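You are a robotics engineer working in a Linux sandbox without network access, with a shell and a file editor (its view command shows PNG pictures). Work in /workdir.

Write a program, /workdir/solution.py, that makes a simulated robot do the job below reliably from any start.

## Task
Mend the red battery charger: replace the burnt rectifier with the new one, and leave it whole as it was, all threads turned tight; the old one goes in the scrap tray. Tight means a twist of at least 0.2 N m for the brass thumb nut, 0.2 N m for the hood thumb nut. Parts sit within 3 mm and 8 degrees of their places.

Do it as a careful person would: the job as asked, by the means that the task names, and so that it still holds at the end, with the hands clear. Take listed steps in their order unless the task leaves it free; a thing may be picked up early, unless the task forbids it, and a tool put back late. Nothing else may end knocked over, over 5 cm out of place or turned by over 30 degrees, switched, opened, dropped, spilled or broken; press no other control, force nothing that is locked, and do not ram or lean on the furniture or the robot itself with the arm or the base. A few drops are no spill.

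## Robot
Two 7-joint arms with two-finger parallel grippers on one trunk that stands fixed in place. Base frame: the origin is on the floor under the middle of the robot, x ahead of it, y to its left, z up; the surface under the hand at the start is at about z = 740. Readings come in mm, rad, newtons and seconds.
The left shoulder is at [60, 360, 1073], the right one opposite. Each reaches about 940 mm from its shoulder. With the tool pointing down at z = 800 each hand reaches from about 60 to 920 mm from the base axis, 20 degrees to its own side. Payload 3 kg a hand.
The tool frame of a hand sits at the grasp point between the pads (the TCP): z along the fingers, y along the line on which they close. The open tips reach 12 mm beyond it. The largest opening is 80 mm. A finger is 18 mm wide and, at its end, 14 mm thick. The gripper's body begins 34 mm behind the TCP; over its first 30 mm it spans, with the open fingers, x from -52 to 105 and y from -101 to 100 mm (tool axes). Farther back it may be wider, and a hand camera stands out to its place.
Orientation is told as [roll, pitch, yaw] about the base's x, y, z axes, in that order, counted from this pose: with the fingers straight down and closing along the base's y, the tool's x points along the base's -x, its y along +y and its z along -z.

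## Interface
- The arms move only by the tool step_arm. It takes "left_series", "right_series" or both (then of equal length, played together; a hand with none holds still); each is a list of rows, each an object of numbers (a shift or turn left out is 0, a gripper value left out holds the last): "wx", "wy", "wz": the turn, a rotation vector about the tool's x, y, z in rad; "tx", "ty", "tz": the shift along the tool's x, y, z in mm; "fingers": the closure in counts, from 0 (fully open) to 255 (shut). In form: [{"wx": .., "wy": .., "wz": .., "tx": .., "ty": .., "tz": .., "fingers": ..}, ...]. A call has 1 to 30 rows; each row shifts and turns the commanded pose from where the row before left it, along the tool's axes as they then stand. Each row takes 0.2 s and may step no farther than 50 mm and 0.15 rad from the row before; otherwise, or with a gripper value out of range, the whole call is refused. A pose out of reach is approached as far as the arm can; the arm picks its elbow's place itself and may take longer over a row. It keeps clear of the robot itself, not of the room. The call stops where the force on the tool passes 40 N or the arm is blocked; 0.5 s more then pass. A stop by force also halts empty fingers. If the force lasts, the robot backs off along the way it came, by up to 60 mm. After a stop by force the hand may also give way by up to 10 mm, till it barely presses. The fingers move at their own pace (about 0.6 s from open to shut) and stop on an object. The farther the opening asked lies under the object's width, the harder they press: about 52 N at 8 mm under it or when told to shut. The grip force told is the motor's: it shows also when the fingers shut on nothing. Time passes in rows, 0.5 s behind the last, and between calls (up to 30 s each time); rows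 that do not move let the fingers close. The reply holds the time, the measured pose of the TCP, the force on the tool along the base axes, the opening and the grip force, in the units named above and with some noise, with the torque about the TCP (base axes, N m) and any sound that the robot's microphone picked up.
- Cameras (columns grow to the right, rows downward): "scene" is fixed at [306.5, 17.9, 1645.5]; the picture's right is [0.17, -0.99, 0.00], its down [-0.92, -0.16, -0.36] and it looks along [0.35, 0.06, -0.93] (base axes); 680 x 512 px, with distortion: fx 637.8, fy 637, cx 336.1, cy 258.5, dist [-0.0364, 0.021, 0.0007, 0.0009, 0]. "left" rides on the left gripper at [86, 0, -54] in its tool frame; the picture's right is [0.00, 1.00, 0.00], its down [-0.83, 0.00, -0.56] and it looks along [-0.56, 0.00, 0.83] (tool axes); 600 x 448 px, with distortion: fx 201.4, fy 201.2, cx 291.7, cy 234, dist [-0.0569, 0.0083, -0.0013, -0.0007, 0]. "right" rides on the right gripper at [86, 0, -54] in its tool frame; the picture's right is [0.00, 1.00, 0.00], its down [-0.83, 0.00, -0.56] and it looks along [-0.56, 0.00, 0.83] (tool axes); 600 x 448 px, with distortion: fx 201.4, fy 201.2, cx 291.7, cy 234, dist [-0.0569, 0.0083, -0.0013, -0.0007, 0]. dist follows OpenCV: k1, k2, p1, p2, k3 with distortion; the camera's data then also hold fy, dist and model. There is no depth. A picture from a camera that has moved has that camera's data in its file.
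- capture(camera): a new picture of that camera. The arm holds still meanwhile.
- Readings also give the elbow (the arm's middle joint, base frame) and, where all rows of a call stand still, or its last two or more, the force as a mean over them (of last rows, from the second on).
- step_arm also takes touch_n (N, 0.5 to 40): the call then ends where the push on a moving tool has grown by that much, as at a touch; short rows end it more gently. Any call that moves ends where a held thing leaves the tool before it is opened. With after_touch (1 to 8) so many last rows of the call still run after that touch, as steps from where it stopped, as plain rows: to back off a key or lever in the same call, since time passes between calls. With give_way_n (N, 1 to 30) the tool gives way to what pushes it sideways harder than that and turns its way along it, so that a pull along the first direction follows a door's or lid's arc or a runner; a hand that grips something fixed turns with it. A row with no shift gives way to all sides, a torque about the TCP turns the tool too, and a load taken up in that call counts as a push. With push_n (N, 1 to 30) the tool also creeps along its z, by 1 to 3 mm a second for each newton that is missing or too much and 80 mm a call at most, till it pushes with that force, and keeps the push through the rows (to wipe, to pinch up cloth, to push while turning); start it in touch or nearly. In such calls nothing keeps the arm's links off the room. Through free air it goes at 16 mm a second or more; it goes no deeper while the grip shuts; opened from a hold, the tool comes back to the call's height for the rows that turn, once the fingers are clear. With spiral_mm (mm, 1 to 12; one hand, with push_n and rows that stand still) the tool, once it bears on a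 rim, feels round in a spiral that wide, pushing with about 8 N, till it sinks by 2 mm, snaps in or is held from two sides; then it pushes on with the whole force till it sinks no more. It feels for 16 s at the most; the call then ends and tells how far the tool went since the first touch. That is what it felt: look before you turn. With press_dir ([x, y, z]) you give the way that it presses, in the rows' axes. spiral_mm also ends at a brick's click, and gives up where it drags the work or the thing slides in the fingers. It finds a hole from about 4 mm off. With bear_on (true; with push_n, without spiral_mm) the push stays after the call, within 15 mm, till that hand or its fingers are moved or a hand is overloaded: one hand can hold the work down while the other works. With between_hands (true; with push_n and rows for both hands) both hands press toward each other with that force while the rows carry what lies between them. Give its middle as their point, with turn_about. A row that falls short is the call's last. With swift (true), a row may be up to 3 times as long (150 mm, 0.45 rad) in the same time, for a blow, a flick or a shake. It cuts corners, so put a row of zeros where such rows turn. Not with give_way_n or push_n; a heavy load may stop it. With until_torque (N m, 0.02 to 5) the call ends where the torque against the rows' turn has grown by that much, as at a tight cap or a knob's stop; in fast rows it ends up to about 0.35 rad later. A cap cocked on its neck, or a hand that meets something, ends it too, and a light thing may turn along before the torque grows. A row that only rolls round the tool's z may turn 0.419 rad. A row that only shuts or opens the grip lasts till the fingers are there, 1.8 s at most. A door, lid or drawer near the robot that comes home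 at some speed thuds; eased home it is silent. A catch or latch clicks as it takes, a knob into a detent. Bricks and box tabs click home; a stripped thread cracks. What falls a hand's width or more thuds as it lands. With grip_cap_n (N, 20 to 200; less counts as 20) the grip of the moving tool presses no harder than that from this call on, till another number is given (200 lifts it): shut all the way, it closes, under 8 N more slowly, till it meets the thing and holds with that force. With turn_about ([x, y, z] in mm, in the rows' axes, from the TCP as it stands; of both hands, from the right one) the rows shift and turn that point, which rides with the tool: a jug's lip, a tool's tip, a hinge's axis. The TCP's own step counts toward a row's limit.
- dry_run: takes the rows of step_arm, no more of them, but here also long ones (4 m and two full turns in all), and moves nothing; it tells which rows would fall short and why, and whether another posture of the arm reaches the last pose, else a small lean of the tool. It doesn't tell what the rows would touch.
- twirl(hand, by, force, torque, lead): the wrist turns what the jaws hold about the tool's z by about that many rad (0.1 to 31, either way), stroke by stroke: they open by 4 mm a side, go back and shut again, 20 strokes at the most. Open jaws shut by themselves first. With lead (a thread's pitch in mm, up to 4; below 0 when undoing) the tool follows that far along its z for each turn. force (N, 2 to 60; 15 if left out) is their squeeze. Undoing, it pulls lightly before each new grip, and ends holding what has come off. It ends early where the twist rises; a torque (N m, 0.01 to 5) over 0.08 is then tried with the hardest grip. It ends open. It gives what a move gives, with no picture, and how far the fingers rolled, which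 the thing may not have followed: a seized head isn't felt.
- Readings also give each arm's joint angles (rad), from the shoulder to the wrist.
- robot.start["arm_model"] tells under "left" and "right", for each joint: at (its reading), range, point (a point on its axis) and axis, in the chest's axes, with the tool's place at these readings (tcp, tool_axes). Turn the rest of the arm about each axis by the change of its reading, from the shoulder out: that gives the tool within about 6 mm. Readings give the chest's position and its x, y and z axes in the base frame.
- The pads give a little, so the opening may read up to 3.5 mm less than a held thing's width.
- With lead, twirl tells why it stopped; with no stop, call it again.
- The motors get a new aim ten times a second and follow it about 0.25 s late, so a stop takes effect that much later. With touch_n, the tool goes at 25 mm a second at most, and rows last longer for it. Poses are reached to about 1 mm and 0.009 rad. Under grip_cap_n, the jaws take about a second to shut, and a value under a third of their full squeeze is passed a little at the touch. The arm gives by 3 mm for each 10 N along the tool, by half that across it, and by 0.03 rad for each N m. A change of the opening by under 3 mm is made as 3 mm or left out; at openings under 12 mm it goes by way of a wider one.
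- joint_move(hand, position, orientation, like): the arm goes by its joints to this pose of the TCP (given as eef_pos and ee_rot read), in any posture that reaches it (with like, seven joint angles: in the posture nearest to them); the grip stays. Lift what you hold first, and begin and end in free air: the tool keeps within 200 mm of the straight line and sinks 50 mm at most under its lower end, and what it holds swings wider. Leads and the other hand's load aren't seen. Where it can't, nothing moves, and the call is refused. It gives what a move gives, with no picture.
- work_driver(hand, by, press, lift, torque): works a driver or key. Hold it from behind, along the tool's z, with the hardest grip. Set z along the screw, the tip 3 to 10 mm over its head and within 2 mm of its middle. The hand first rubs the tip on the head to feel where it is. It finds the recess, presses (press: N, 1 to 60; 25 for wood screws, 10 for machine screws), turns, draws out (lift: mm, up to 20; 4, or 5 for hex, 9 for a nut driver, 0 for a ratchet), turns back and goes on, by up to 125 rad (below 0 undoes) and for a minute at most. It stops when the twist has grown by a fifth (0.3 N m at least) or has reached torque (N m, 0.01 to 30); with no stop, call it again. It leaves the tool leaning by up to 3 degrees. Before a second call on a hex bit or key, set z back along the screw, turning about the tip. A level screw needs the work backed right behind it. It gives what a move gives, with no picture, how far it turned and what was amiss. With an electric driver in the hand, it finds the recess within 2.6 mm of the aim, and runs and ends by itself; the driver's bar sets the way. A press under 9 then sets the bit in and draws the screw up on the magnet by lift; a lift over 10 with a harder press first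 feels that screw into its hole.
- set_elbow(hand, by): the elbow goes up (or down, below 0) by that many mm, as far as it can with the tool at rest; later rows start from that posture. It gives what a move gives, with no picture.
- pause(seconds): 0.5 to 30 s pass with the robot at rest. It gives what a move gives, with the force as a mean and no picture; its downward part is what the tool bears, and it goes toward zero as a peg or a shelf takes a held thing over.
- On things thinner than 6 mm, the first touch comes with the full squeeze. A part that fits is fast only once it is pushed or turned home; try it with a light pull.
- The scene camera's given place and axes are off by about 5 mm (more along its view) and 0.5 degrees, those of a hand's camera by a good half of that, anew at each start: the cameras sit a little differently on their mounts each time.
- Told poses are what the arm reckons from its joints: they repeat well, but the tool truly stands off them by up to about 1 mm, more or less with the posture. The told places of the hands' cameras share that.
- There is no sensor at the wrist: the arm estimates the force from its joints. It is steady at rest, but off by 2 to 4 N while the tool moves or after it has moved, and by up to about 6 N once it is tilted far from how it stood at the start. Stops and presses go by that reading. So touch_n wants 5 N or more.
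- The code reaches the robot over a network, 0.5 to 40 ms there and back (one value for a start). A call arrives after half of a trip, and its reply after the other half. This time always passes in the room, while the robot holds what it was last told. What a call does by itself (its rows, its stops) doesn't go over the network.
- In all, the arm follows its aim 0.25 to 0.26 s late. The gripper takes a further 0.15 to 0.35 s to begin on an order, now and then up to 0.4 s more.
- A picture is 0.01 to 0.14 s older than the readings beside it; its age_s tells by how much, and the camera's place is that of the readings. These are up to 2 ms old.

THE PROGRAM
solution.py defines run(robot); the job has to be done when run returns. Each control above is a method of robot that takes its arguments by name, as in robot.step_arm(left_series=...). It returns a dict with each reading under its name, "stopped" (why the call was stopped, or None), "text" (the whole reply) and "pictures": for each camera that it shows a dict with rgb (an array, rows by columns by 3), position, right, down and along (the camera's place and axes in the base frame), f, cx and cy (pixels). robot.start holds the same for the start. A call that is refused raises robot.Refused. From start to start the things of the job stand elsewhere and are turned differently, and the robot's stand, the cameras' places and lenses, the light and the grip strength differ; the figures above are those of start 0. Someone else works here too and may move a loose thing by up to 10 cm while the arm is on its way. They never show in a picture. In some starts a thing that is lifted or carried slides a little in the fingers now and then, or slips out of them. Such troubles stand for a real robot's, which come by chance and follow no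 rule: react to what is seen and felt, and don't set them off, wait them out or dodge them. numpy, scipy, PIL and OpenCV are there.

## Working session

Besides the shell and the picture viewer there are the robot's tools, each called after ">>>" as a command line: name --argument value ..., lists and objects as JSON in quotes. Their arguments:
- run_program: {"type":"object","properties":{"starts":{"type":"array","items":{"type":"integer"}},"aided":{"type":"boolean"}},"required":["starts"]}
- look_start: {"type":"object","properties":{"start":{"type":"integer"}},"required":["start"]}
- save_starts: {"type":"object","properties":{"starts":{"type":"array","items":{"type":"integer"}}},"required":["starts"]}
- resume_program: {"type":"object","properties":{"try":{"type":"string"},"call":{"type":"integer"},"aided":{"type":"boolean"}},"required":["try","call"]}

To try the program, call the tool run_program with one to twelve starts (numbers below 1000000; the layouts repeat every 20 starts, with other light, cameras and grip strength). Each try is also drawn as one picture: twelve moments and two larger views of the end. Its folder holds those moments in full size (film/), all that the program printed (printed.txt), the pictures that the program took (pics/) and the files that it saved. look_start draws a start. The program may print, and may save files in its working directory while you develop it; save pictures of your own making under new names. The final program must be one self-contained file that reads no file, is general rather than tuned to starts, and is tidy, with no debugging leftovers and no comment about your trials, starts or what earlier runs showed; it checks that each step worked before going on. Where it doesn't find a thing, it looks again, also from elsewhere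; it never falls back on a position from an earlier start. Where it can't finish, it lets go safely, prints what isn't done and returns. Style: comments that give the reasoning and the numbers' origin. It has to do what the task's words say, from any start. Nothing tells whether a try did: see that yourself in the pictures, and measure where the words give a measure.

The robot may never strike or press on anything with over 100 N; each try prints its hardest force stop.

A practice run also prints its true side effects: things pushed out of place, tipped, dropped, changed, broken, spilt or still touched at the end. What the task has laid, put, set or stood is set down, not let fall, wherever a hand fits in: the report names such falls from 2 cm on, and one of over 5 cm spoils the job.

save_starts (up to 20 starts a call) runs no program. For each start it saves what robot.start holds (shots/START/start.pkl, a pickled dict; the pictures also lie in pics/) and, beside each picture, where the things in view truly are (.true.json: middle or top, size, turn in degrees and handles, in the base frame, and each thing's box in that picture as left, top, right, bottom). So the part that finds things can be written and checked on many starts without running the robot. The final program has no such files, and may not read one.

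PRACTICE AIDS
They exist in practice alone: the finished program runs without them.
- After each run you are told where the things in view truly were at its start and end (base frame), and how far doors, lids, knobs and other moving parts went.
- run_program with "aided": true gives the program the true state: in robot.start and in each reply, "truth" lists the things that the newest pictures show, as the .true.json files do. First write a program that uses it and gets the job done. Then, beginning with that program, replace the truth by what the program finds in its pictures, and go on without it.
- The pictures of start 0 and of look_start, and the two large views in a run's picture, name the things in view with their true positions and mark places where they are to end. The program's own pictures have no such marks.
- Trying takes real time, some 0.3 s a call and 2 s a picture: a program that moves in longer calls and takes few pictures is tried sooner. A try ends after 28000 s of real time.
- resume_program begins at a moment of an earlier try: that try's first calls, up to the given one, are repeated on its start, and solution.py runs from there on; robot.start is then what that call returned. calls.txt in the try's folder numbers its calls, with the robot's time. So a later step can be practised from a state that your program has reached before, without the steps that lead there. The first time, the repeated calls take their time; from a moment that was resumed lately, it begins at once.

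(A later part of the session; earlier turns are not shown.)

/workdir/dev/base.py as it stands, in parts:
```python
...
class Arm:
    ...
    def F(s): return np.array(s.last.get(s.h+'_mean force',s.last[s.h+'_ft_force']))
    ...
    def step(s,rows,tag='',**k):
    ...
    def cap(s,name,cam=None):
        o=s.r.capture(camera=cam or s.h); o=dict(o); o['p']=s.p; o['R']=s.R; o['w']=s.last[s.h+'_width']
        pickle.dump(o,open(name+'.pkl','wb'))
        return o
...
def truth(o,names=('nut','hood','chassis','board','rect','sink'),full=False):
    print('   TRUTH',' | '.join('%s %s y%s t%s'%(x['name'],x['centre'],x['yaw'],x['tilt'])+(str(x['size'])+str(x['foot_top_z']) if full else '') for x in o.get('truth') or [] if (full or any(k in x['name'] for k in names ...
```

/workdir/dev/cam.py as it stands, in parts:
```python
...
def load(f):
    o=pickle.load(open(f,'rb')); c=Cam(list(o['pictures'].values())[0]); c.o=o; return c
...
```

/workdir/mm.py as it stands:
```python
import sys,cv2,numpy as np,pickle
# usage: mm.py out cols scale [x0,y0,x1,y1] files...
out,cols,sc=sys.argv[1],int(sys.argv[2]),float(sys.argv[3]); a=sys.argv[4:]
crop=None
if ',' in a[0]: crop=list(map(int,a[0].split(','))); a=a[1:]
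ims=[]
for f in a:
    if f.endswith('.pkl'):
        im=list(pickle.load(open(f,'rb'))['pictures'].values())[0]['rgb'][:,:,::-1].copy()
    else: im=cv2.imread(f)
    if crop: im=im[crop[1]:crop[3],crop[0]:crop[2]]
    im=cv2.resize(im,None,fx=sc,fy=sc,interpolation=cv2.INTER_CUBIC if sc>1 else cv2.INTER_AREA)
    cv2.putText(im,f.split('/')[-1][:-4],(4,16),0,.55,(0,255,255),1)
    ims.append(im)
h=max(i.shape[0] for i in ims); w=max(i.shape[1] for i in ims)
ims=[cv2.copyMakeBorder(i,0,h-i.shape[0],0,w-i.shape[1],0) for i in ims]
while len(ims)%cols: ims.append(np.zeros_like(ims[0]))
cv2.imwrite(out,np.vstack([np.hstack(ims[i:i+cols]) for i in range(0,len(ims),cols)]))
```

```bash
cd /workdir; cat > dev/e15.py <<'EOF'
def run(robot):
    L=Arm(robot,'left')
    def rd(rows,tag):
        o=L.step(rows); print(tag,'yaw',o['left_ee_rot'][2],'j7',o['left_joint angles'][6],'Tz',o['left_wrist_torque'][2],'F',L.F.round(1).tolist(),'w',o['left_width'],o['stopped'] or '')
    rd([{},{}],'open'); rd([{'fingers':255},{},{},{}],'shut')
    for k in range(12): rd([{'wz':-0.02},{}],'u%d'%k)
    truth(L.cap('t0'),('brass','chassis','board'))
    for k in range(40): rd([{'wz':0.02},{}],'d%d'%k)
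    truth(L.cap('t1'),('brass','chassis','board'))
    for k in range(10): rd([{'wz':-0.02},{}],'u%d'%k)
    truth(L.cap('t1'),('brass','chassis','board'))
EOF
cat dev/base.py dev/e15.py > solution.py; tail -3 runs/015_start9/calls.txt
```

```text
371 671.0 s capture
372 730.4 s twirl
373 730.4 s capture
```

>>> resume_program --try "runs/015_start9" --call 373 --aided true

```text
start 9: the program ran to its end; ended at 790 s after 67 calls; force stops 0; side effects: ch nut is still touched; picture: runs/016_start9/film.png
truly, at the start (base frame, mm): new rectifier middle [723.0, -65.0, 762.0], turned -90.0 degrees; charger hood middle [673.0, 120.0, 816.0], turned -90.0 degrees; hood thumb nut middle [631.0, 190.0, 846.0], turned -90.0 degrees; hood thumb nut middle [715.0, 50.0, 846.0], turned -90.0 degrees; scrap top [621.0, -65.0, 753.0], turned -90.0 degrees; lead plate pack middle [638.0, -208.0, 803.0], turned -90.0 degrees; lead plate pack middle [638.0, -270.0, 803.0], turned -90.0 degrees; scrap tray middle [621.0, -65.0, 759.0], turned -90.0 degrees; lead plate pack middle [638.0, -332.0, 803.0], turned -90.0 degrees; lead plate pack middle [758.0, -208.0, 803.0], turned -90.0 degrees; lead plate pack middle [758.0, -270.0, 803.0], turned -90.0 degrees; plate stand middle [698.0, -270.0, 751.0], turned -90.0 degrees; lead plate pack middle [758.0, -332.0, 803.0], turned -90.0 degrees; charger chassis middle [667.0, 120.0, 801.0], turned -90.0 degrees; repair board middle [673.0, 100.0, 750.0], turned -90.0 degrees
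truly, at the end (base frame, mm): new rectifier middle [669.0, 85.0, 790.0], turned -92.0 degrees; heat sink middle [669.0, 83.0, 810.0], turned -92.0 degrees; charger hood middle [444.0, -11.0, 797.0], turned -90.0 degrees; brass thumb nut middle [670.0, 84.0, 827.0], turned 39.0 degrees; hood thumb nut middle [523.0, 289.0, 747.0], turned 81.0 degrees; hood thumb nut middle [523.0, 225.0, 747.0], turned 81.0 degrees; burnt rectifier middle [623.0, -61.0, 763.0], turned 69.0 degrees; scrap top [621.0, -65.0, 753.0], turned -90.0 degrees; charger chassis middle [665.0, 120.0, 801.0], turned -92.0 degrees; repair board middle [672.0, 100.0, 750.0], turned -90.0 degrees; scrap tray middle [621.0, -65.0, 759.0], turned -90.0 degrees; charger leaflet middle [912.0, 92.0, 873.0], turned -92.0 degrees; lead plate pack middle [638.0, -208.0, 803.0], turned -90.0 degrees; lead plate pack middle [758.0, -208.0, 803.0], turned -90.0 degrees; lead plate pack middle [638.0, -270.0, 803.0], turned -90.0 degrees; plate stand middle [698.0, -270.0, 751.0], turned -90.0 degrees
.304 Tz 0.46 F [-0.7, 2.2, -1.0] w 23.5 
d14 yaw -1.943 j7 -1.323 Tz 0.38 F [-0.3, 0.4, -0.3] w 23.5 
d15 yaw -1.962 j7 -1.34 Tz 0.57 F [-1.8, 2.0, 1.2] w 23.5 
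d16 yaw -1.981 j7 -1.358 Tz 0.51 F [1.0, 0.0, -0.2] w 23.5 
d17 yaw -1.998 j7 -1.374 Tz 0.58 F [-1.0, 1.8, 1.3] w 23.5 
d18 yaw -2.021 j7 -1.395 Tz 0.42 F [0.5, 1.0, 0.2] w 23.5 
d19 yaw -2.037 j7 -1.408 Tz 0.56 F [-0.6, 2.2, 0.4] w 23.5 
d20 yaw -2.059 j7 -1.429 Tz 0.58 F [-2.0, 2.7, 0.8] w 23.8 
d21 yaw -2.081 j7 -1.447 Tz 0.65 F [0.2, 1.9, 0.1] w 23.8 
d22 yaw -2.096 j7 -1.461 Tz 0.59 F [1.3, 1.2, -0.2] w 23.8 
d23 yaw -2.117 j7 -1.478 Tz 0.64 F [-0.2, 1.3, -1.2] w 23.8 
d24 yaw -2.143 j7 -1.501 Tz 0.58 F [1.3, -1.1, -1.7] w 24.1 
d25 yaw -2.164 j7 -1.52 Tz 0.6 F [2.3, -0.9, -1.7] w 24.1 
d26 yaw -2.178 j7 -1.532 Tz 0.65 F [-1.2, 1.5, -0.2] w 24.1 
d27 yaw -2.203 j7 -1.553 Tz 0.43 F [1.8, -0.3, -1.3] w 24.4 
d28 yaw -2.225 j7 -1.576 Tz 0.52 F [1.1, 3.1, -1.5] w 24.4 
d29 yaw -2.241 j7 -1.592 Tz 0.65 F [-0.5, 2.7, 0.2] w 24.4 
d30 yaw -2.266 j7 -1.611 Tz 0.59 F [-0.6, 2.2, -0.1] w 24.6 
d31 yaw -2.281 j7 -1.625 Tz 0.5 F [1.5, 0.4, -1.9] w 24.6 
d32 yaw -2.305 j7 -1.648 Tz 0.51 F [1.5, 1.5, -1.6] w 24.9 
d33 yaw -2.323 j7 -1.662 Tz 0.58 F [0.0, 2.6, -0.4] w 24.9 
d34 yaw -2.347 j7 -1.684 Tz 0.53 F [-1.2, 2.6, 0.1] w 24.9 
d35 yaw -2.367 j7 -1.705 Tz 0.42 F [-0.3, 2.1, -1.0] w 24.9 
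d36 yaw -2.384 j7 -1.719 Tz 0.4 F [1.8, 3.4, -0.6] w 24.9 
d37 yaw -2.405 j7 -1.737 Tz 0.35 F [-0.6, 2.7, 0.4] w 24.9 
d38 yaw -2.43 j7 -1.761 Tz 0.33 F [0.2, 2.5, 0.3] w 24.9 
d39 yaw -2.448 j7 -1.778 Tz 0.32 F [-1.2, 1.9, 1.3] w 25.2 
   TRUTH brass thumb nut [669.0, 84.0, 827.0] y38.0 t0 | charger chassis [665.0, 120.0, 801.0] y-92.0 t0 | repair board [672.0, 100.0, 750.0] y-90.0 t0
u0 yaw -2.445 j7 -1.775 Tz -0.16 F [1.1, 0.9, -0.3] w 25.2 
u1 yaw -2.423 j7 -1.756 Tz -0.13 F [0.8, 0.5, -0.6] w 24.9 
u2 yaw -2.402 j7 -1.738 Tz -0.18 F [0.1, 1.7, -0.6] w 24.9 
u3 yaw -2.381 j7 -1.717 Tz -0.14 F [1.9, 0.1, -1.1] w 24.9 
u4 yaw -2.365 j7 -1.705 Tz -0.12 F [0.3, 1.7, -0.7] w 24.9 
u5 yaw -2.339 j7 -1.681 Tz -0.05 F [1.0, 1.1, -1.4] w 24.9 
u6 yaw -2.323 j7 -1.667 Tz -0.06 F [1.7, 0.4, -1.0] w 24.9 
u7 yaw -2.304 j7 -1.651 Tz -0.06 F [2.3, 0.8, -1.1] w 24.6 
u8 yaw -2.276 j7 -1.627 Tz 0.01 F [1.2, 1.5, 0.0] w 24.6 
u9 yaw -2.26 j7 -1.604 Tz 0.02 F [2.1, 0.8, -0.6] w 24.4 
   TRUTH brass thumb nut [670.0, 84.0, 827.0] y39.0 t0 | charger chassis [665.0, 120.0, 801.0] y-92.0 t0 | repair board [672.0, 100.0, 750.0] y-90.0 t0
```

```bash
cd /workdir; cat runs/016_start9/printed.txt | head -45
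```

```text
open yaw -1.892 j7 -1.278 Tz 0.04 F [0.2, 1.3, 0.4] w 37.1 
shut yaw -1.888 j7 -1.276 Tz 0.35 F [0.2, 1.2, 0.7] w 23.8 
u0 yaw -1.878 j7 -1.265 Tz 0.17 F [0.2, 2.1, 0.5] w 23.5 
u1 yaw -1.857 j7 -1.248 Tz 0.01 F [-1.4, 1.7, -0.1] w 23.5 
u2 yaw -1.841 j7 -1.232 Tz -0.13 F [0.0, 1.4, -0.9] w 23.5 
u3 yaw -1.82 j7 -1.213 Tz -0.24 F [-0.4, 0.9, -0.9] w 23.5 
u4 yaw -1.807 j7 -1.203 Tz -0.39 F [-0.7, 1.3, -1.0] w 23.5 
u5 yaw -1.784 j7 -1.18 Tz -0.33 F [-0.7, 1.7, -1.1] w 23.5 
u6 yaw -1.763 j7 -1.162 Tz -0.12 F [2.2, 0.2, -2.4] w 23.5 
u7 yaw -1.744 j7 -1.145 Tz -0.27 F [-0.1, 1.9, -0.1] w 23.5 
u8 yaw -1.724 j7 -1.127 Tz -0.19 F [0.6, 1.3, -1.6] w 23.5 
u9 yaw -1.704 j7 -1.11 Tz -0.14 F [-0.2, 1.2, -0.8] w 23.5 
u10 yaw -1.682 j7 -1.091 Tz -0.32 F [0.7, 1.1, -0.1] w 23.5 
u11 yaw -1.662 j7 -1.072 Tz -0.28 F [0.5, 0.9, 0.3] w 23.5 
   TRUTH brass thumb nut [670.0, 84.0, 827.0] y62.0 t0 | charger chassis [665.0, 120.0, 801.0] y-91.0 t0 | repair board [672.0, 100.0, 750.0] y-90.0 t0
d0 yaw -1.663 j7 -1.073 Tz 0.23 F [1.7, -0.3, -0.9] w 23.5 
d1 yaw -1.681 j7 -1.089 Tz 0.36 F [1.2, -0.6, -0.3] w 23.5 
d2 yaw -1.705 j7 -1.11 Tz 0.28 F [1.9, -0.8, -1.1] w 23.5 
d3 yaw -1.723 j7 -1.126 Tz 0.27 F [-0.6, 0.4, -0.8] w 23.5 
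d4 yaw -1.744 j7 -1.145 Tz 0.37 F [-0.4, 1.2, -0.7] w 23.5 
d5 yaw -1.763 j7 -1.161 Tz 0.31 F [-0.4, 1.5, -1.6] w 23.5 
d6 yaw -1.782 j7 -1.18 Tz 0.32 F [0.6, 1.4, -1.5] w 23.5 
d7 yaw -1.805 j7 -1.197 Tz 0.38 F [1.1, 0.1, -1.7] w 23.5 
d8 yaw -1.82 j7 -1.213 Tz 0.32 F [1.2, 0.6, -2.2] w 23.5 
d9 yaw -1.841 j7 -1.232 Tz 0.45 F [1.6, 0.0, -2.2] w 23.5 
d10 yaw -1.859 j7 -1.246 Tz 0.36 F [-0.7, 1.0, -1.5] w 23.5 
d11 yaw -1.882 j7 -1.267 Tz 0.42 F [-0.7, 0.5, 0.0] w 23.5 
d12 yaw -1.899 j7 -1.283 Tz 0.35 F [-0.7, 0.7, -0.8] w 23.5 
d13 yaw -1.923 j7 -1.304 Tz 0.46 F [-0.7, 2.2, -1.0] w 23.5 
d14 yaw -1.943 j7 -1.323 Tz 0.38 F [-0.3, 0.4, -0.3] w 23.5 
d15 yaw -1.962 j7 -1.34 Tz 0.57 F [-1.8, 2.0, 1.2] w 23.5 
d16 yaw -1.981 j7 -1.358 Tz 0.51 F [1.0, 0.0, -0.2] w 23.5 
d17 yaw -1.998 j7 -1.374 Tz 0.58 F [-1.0, 1.8, 1.3] w 23.5 
d18 yaw -2.021 j7 -1.395 Tz 0.42 F [0.5, 1.0, 0.2] w 23.5 
d19 yaw -2.037 j7 -1.408 Tz 0.56 F [-0.6, 2.2, 0.4] w 23.5 
d20 yaw -2.059 j7 -1.429 Tz 0.58 F [-2.0, 2.7, 0.8] w 23.8 
d21 yaw -2.081 j7 -1.447 Tz 0.65 F [0.2, 1.9, 0.1] w 23.8 
d22 yaw -2.096 j7 -1.461 Tz 0.59 F [1.3, 1.2, -0.2] w 23.8 
d23 yaw -2.117 j7 -1.478 Tz 0.64 F [-0.2, 1.3, -1.2] w 23.8 
d24 yaw -2.143 j7 -1.501 Tz 0.58 F [1.3, -1.1, -1.7] w 24.1 
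d25 yaw -2.164 j7 -1.52 Tz 0.6 F [2.3, -0.9, -1.7] w 24.1 
d26 yaw -2.178 j7 -1.532 Tz 0.65 F [-1.2, 1.5, -0.2] w 24.1 
d27 yaw -2.203 j7 -1.553 Tz 0.43 F [1.8, -0.3, -1.3] w 24.4 
d28 yaw -2.225 j7 -1.576 Tz 0.52 F [1.1, 3.1, -1.5] w 24.4 
d29 yaw -2.241 j7 -1.592 Tz 0.65 F [-0.5, 2.7, 0.2] w 24.4 
```

```bash
cd /workdir; python - <<'EOF'
import pickle,json,numpy as np
s=pickle.load(open('shots/0/start.pkl','rb'))
print(s.keys())
for h in ('left','right'):
    m=s['arm_model'][h]; print(h,{k:v for k,v in m.items() if k!='joints'} if isinstance(m,dict) else m)
    if 'joints' in m:
        for j in m['joints']: print(j)
print({k:(v if k!='rgb' else v.shape) for k,v in s['pictures']['left'].items()})
o=pickle.load(open('runs/012_start9/b_above.pkl','rb'))
for t in o['truth']: print({k:v for k,v in t.items() if k!='box'})
EOF
ls runs/011_start9/*.pkl | xargs -n1 basename | tr '\n' ' '; echo; for r in 006 007 008 009; do ls runs/${r}_*/*.pkl | xargs -n1 basename | tr '\n' ' '; echo; done
```

```text
dict_keys(['stopped', 'text', 't', 'left_eef_pos', 'left_ee_rot', 'left_ft_force', 'left_wrist_torque', 'left_width', 'left_grip_force', 'left_joint angles', 'left_elbow', 'right_eef_pos', 'right_ee_rot', 'right_ft_force', 'right_wrist_torque', 'right_width', 'right_grip_force', 'right_joint angles', 'right_elbow', 'chest position', 'chest axes', 'pictures', 'arm_model'])
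left {'at': [0.01588, -0.22986, 0.00401, 2.38988, 0.00244, 0.9814, 0.01885], 'range': [[-2.86234, 2.86234], [-1.72788, 1.72788], [-2.86234, 2.86234], [0.10472, 3.03687], [-2.86234, 2.86234], [-0.57596, 3.12414], [-3.64774, 2.07694]], 'point': [[60.0, 360.0, 0.0], [60.0, 360.0, 0.0], [-12.0, 361.1, 307.7], [68.3, 359.5, 326.5], [433.3, 352.5, 181.7], [433.3, 352.5, 181.7], [521.4, 350.7, 74.7]], 'axis': [[0.0, 0.0, -1.0], [0.0159, 0.9999, 0.0], [0.2278, -0.0036, -0.9737], [0.0198, 0.9998, 0.0009], [-0.8313, 0.0159, 0.5557], [0.0184, 0.9998, -0.0011], [-0.0003, 0.0011, 1.0]], 'slides': [False, False, False, False, False, False, False], 'tcp': [521.4, 350.6, -25.3], 'tool_axes': [[-1.0, -0.0005, -0.0003], [-0.0005, 1.0, -0.0011], [0.0003, -0.0011, -1.0]]}
right {'at': [0.15481, 0.06999, 0.08447, 1.94726, -0.00698, 1.12382, 0.24295], 'range': [[-2.86234, 2.86234], [-1.72788, 1.72788], [-2.86234, 2.86234], [0.10472, 3.03687], [-2.86234, 2.86234], [-0.57596, 3.12414], [-3.64774, 2.07694]], 'point': [[60.0, -360.0, 0.0], [60.0, -360.0, 0.0], [81.8, -356.6, 315.2], [161.8, -337.1, 309.5], [532.8, -246.1, 218.2], [532.8, -246.1, 218.2], [618.3, -225.0, 111.3]], 'axis': [[0.0, 0.0, 1.0], [-0.1543, 0.988, 0.0], [0.069, 0.0108, 0.9976], [-0.2368, 0.9715, 0.0059], [0.8758, 0.2161, -0.4315], [-0.2397, 0.9708, -0.0004], [0.0008, -0.0002, -1.0]], 'slides': [False, False, False, False, False, False, False], 'tcp': [618.4, -225.0, 11.3], 'tool_axes': [[-1.0, 0.0009, -0.0008], [0.0009, 1.0, -0.0002], [0.0008, -0.0002, -1.0]]}
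{'position': array([ 436. ,  350.8, 1100.6]), 'right': array([-7.0e-04,  1.0e+00, -1.8e-03]), 'down': array([0.8265, 0.0016, 0.5629]), 'along': array([ 0.5629, -0.0011, -0.8265]), 'f': 201.4, 'cx': 291.7, 'cy': 234.0, 'fy': 201.2, 'dist': array([-0.0569,  0.0083, -0.0013, -0.0007,  0.    ]), 'model': 'radial', 'age_s': 0.115, 'rgb': (448, 600, 3)}
{'name': 'new rectifier', 'centre': [673.0, 85.0, 790.0], 'size': [32.0, 32.0, 21.0], 'yaw': -90.0, 'tilt': 0, 'foot_top_z': [780.0, 801.0]}
{'name': 'charger hood', 'centre': [444.0, -11.0, 797.0], 'size': [176.0, 124.0, 114.0], 'yaw': -90.0, 'tilt': 0, 'foot_top_z': [740.0, 854.0]}
{'name': 'brass thumb nut', 'centre': [459.0, 291.0, 747.0], 'size': [26.0, 26.0, 14.0], 'yaw': 80.0, 'tilt': 0, 'foot_top_z': [740.0, 754.0]}
{'name': 'hood thumb nut', 'centre': [523.0, 289.0, 747.0], 'size': [26.0, 26.0, 14.0], 'yaw': 81.0, 'tilt': 0, 'foot_top_z': [740.0, 754.0]}
{'name': 'hood thumb nut', 'centre': [523.0, 225.0, 747.0], 'size': [26.0, 26.0, 14.0], 'yaw': 81.0, 'tilt': 0, 'foot_top_z': [740.0, 754.0]}
{'name': 'burnt rectifier', 'centre': [623.0, -61.0, 763.0], 'size': [32.0, 32.0, 21.0], 'yaw': 69.0, 'tilt': 0, 'foot_top_z': [753.0, 774.0]}
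{'name': 'scrap', 'top': [621.0, -65.0, 753.0], 'size': [94.0, 74.0], 'yaw': -90.0}
{'name': 'charger chassis', 'centre': [667.0, 120.0, 801.0], 'size': [168.0, 134.0, 105.0], 'yaw': -90.0, 'tilt': 0, 'foot_top_z': [749.0, 854.0]}
{'name': 'repair board', 'centre': [673.0, 100.0, 750.0], 'size': [460.0, 210.0, 21.0], 'yaw': -90.0, 'tilt': 0, 'foot_top_z': [740.0, 761.0]}
{'name': 'folded blue t-shirt', 'centre': [742.0, 528.0, 769.0], 'size': [286.0, 372.0, 20.0], 'yaw': -89.0, 'tilt': 0, 'foot_top_z': [756.0, 781.0]}
{'name': 'folded blue t-shirt', 'centre': [749.0, 531.0, 749.0], 'size': [286.0, 372.0, 20.0], 'yaw': -91.0, 'tilt': 0, 'foot_top_z': [736.0, 762.0]}
{'name': 'six-cell battery case', 'centre': [658.0, -535.0, 786.0], 'size': [179.0, 86.0, 92.0], 'yaw': -90.0, 'tilt': 0, 'foot_top_z': [740.0, 832.0]}
{'name': 'lead plate pack', 'centre': [638.0, -332.0, 803.0], 'size': [24.0, 76.0, 110.0], 'yaw': -90.0, 'tilt': 0, 'foot_top_z': [748.0, 858.0]}
{'name': 'scrap tray', 'centre': [621.0, -65.0, 759.0], 'size': [100.0, 80.0, 20.0], 'yaw': -90.0, 'tilt': 0, 'foot_top_z': [749.0, 769.0]}
{'name': 'lead plate pack', 'centre': [638.0, -270.0, 803.0], 'size': [24.0, 76.0, 110.0], 'yaw': -90.0, 'tilt': 0, 'foot_top_z': [748.0, 858.0]}
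{'name': 'lead link', 'centre': [618.0, -711.0, 751.0], 'size': [45.0, 16.0, 11.0], 'yaw': 0.0, 'tilt': 0, 'foot_top_z': [746.0, 757.0]}
b_above.pkl b_held.pkl b_held2.pkl b_on.pkl b_put.pkl cal0.pkl cal1.pkl cal2.pkl cal5.pkl hood_a.pkl hood_b.pkl hood_c.pkl hood_put.pkl hood_up.pkl in_a.pkl ins_above.pkl ins_at.pkl ins_at2.pkl ins_done.pkl n1_held.pkl n1_put.pkl n2_held.pkl n2_put.pkl new_above.pkl new_held.pkl r_above.pkl r_held.pkl s_above.pkl s_above2.pkl s_done.pkl s_held.pkl s_held2.pkl s_put.pkl tray.pkl 
hood_a.pkl hood_b.pkl hood_c.pkl hood_put.pkl hood_up.pkl hood_up_s.pkl in_a.pkl in_b.pkl in_c.pkl in_d.pkl in_s.pkl n1_held.pkl n1_put.pkl n2_held.pkl n2_put.pkl 
b_held.pkl b_put.pkl end.pkl r_above0.pkl r_above1.pkl r_at-90.pkl r_at0.pkl r_at90.pkl s_above.pkl s_at.pkl s_held.pkl s_put.pkl 
end.pkl r_above0.pkl r_above1.pkl r_at-90.pkl r_at0.pkl r_at90.pkl s_put.pkl 
new_above.pkl new_at.pkl new_held.pkl pull11.pkl pull3.pkl pull7.pkl r_held.pkl sock_a.pkl sock_b.pkl tray.pkl 
```

```bash
cd /workdir; python mm.py tmp/a.png 2 1.5 runs/011_start9/cal0.pkl runs/011_start9/cal1.pkl runs/011_start9/cal2.pkl runs/011_start9/cal5.pkl
```

```text
(no output)
```

View /workdir/tmp/a.png

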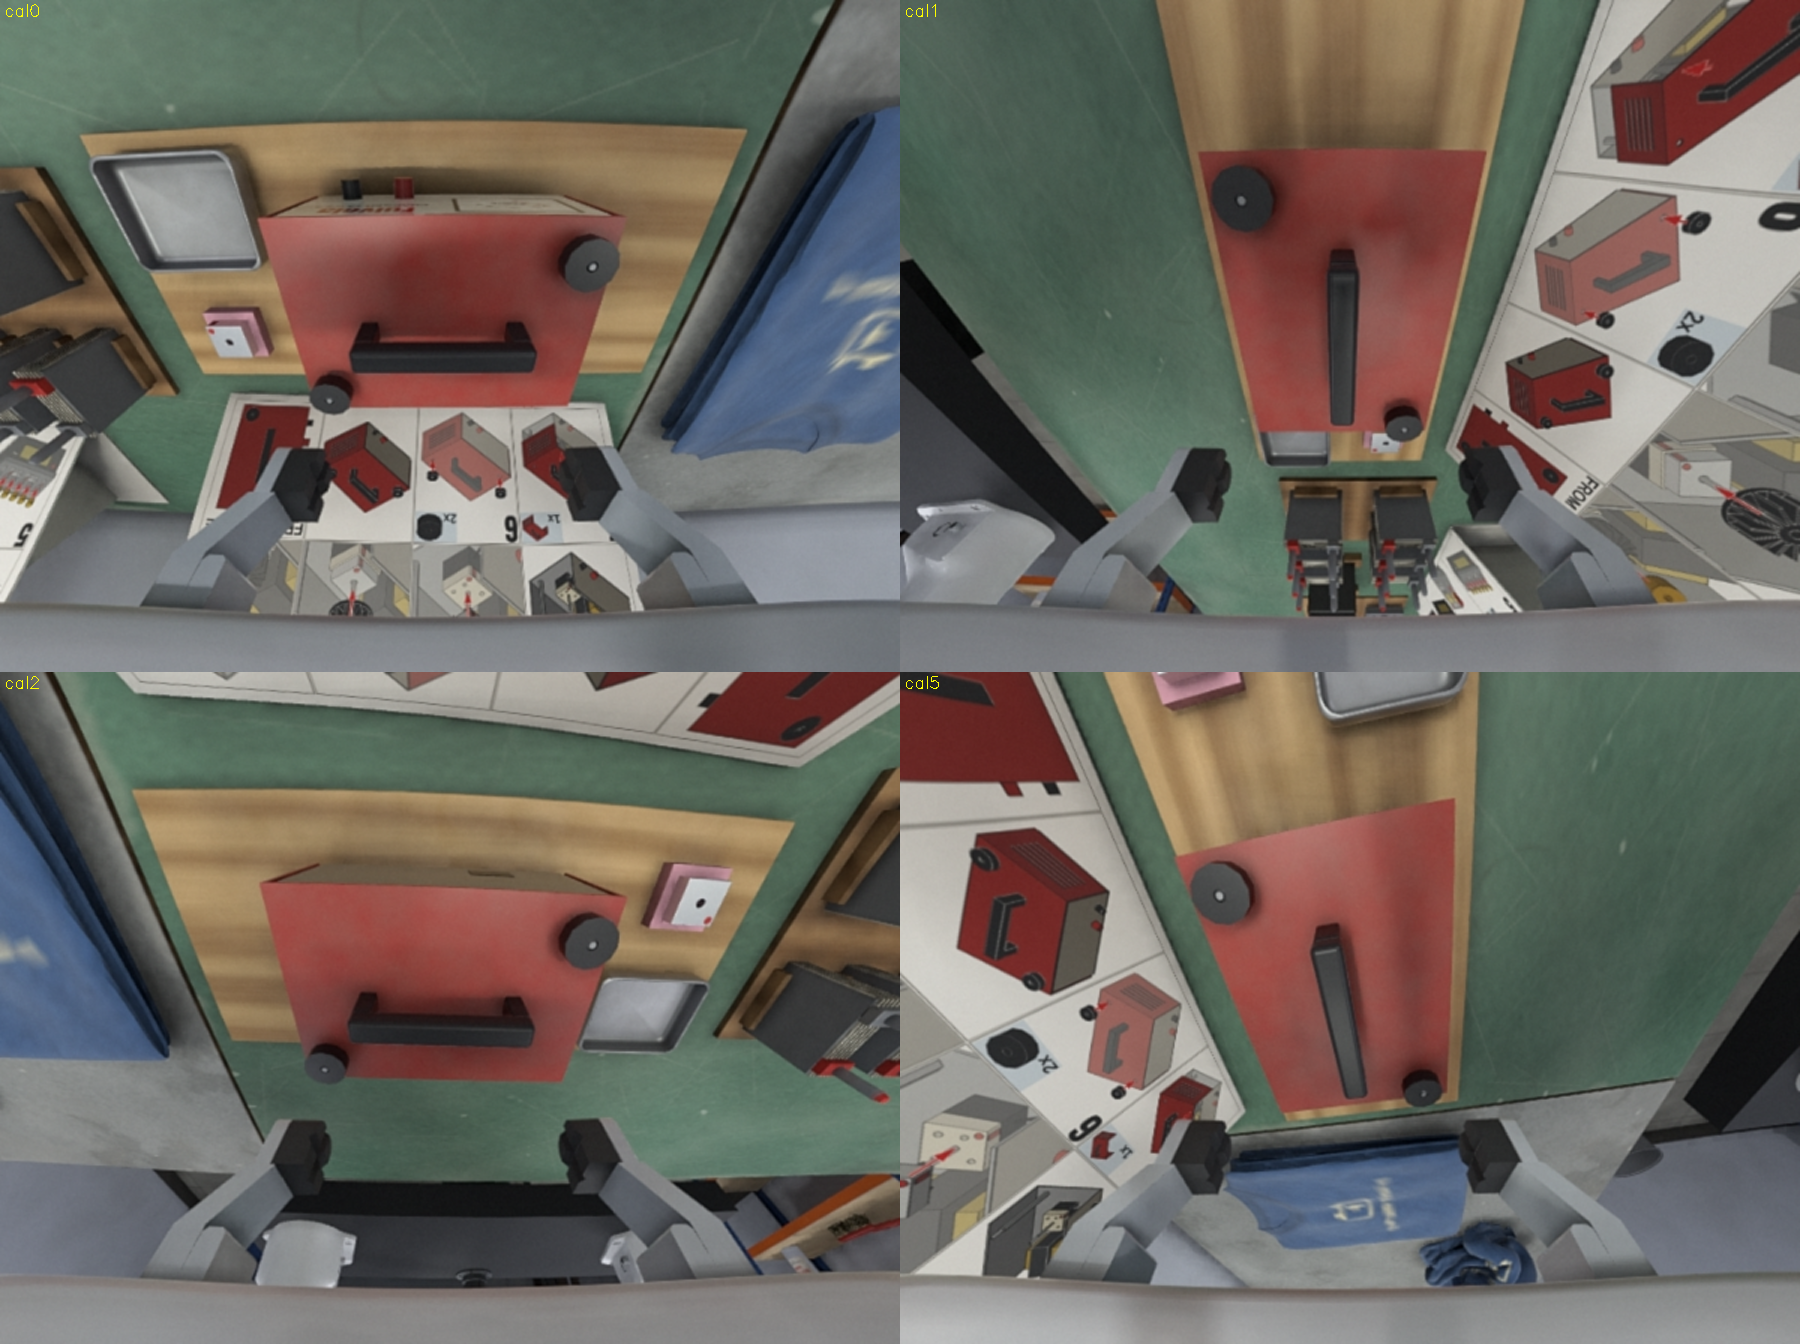

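```bash
cd /workdir; python mm.py tmp/a.png 4 3 220,190,370,360 runs/012_start9/b_above.pkl runs/012_start9/b_held2.pkl runs/012_start9/s_above2.pkl runs/012_start9/s_held2.pkl runs/011_start9/n1_put.pkl runs/011_start9/n1_held.pkl runs/011_start9/r_above.pkl runs/011_start9/r_held.pkl runs/011_start9/new_above.pkl runs/011_start9/new_held.pkl runs/011_start9/b_above.pkl runs/011_start9/s_above.pkl
```

```text
(no output)
```

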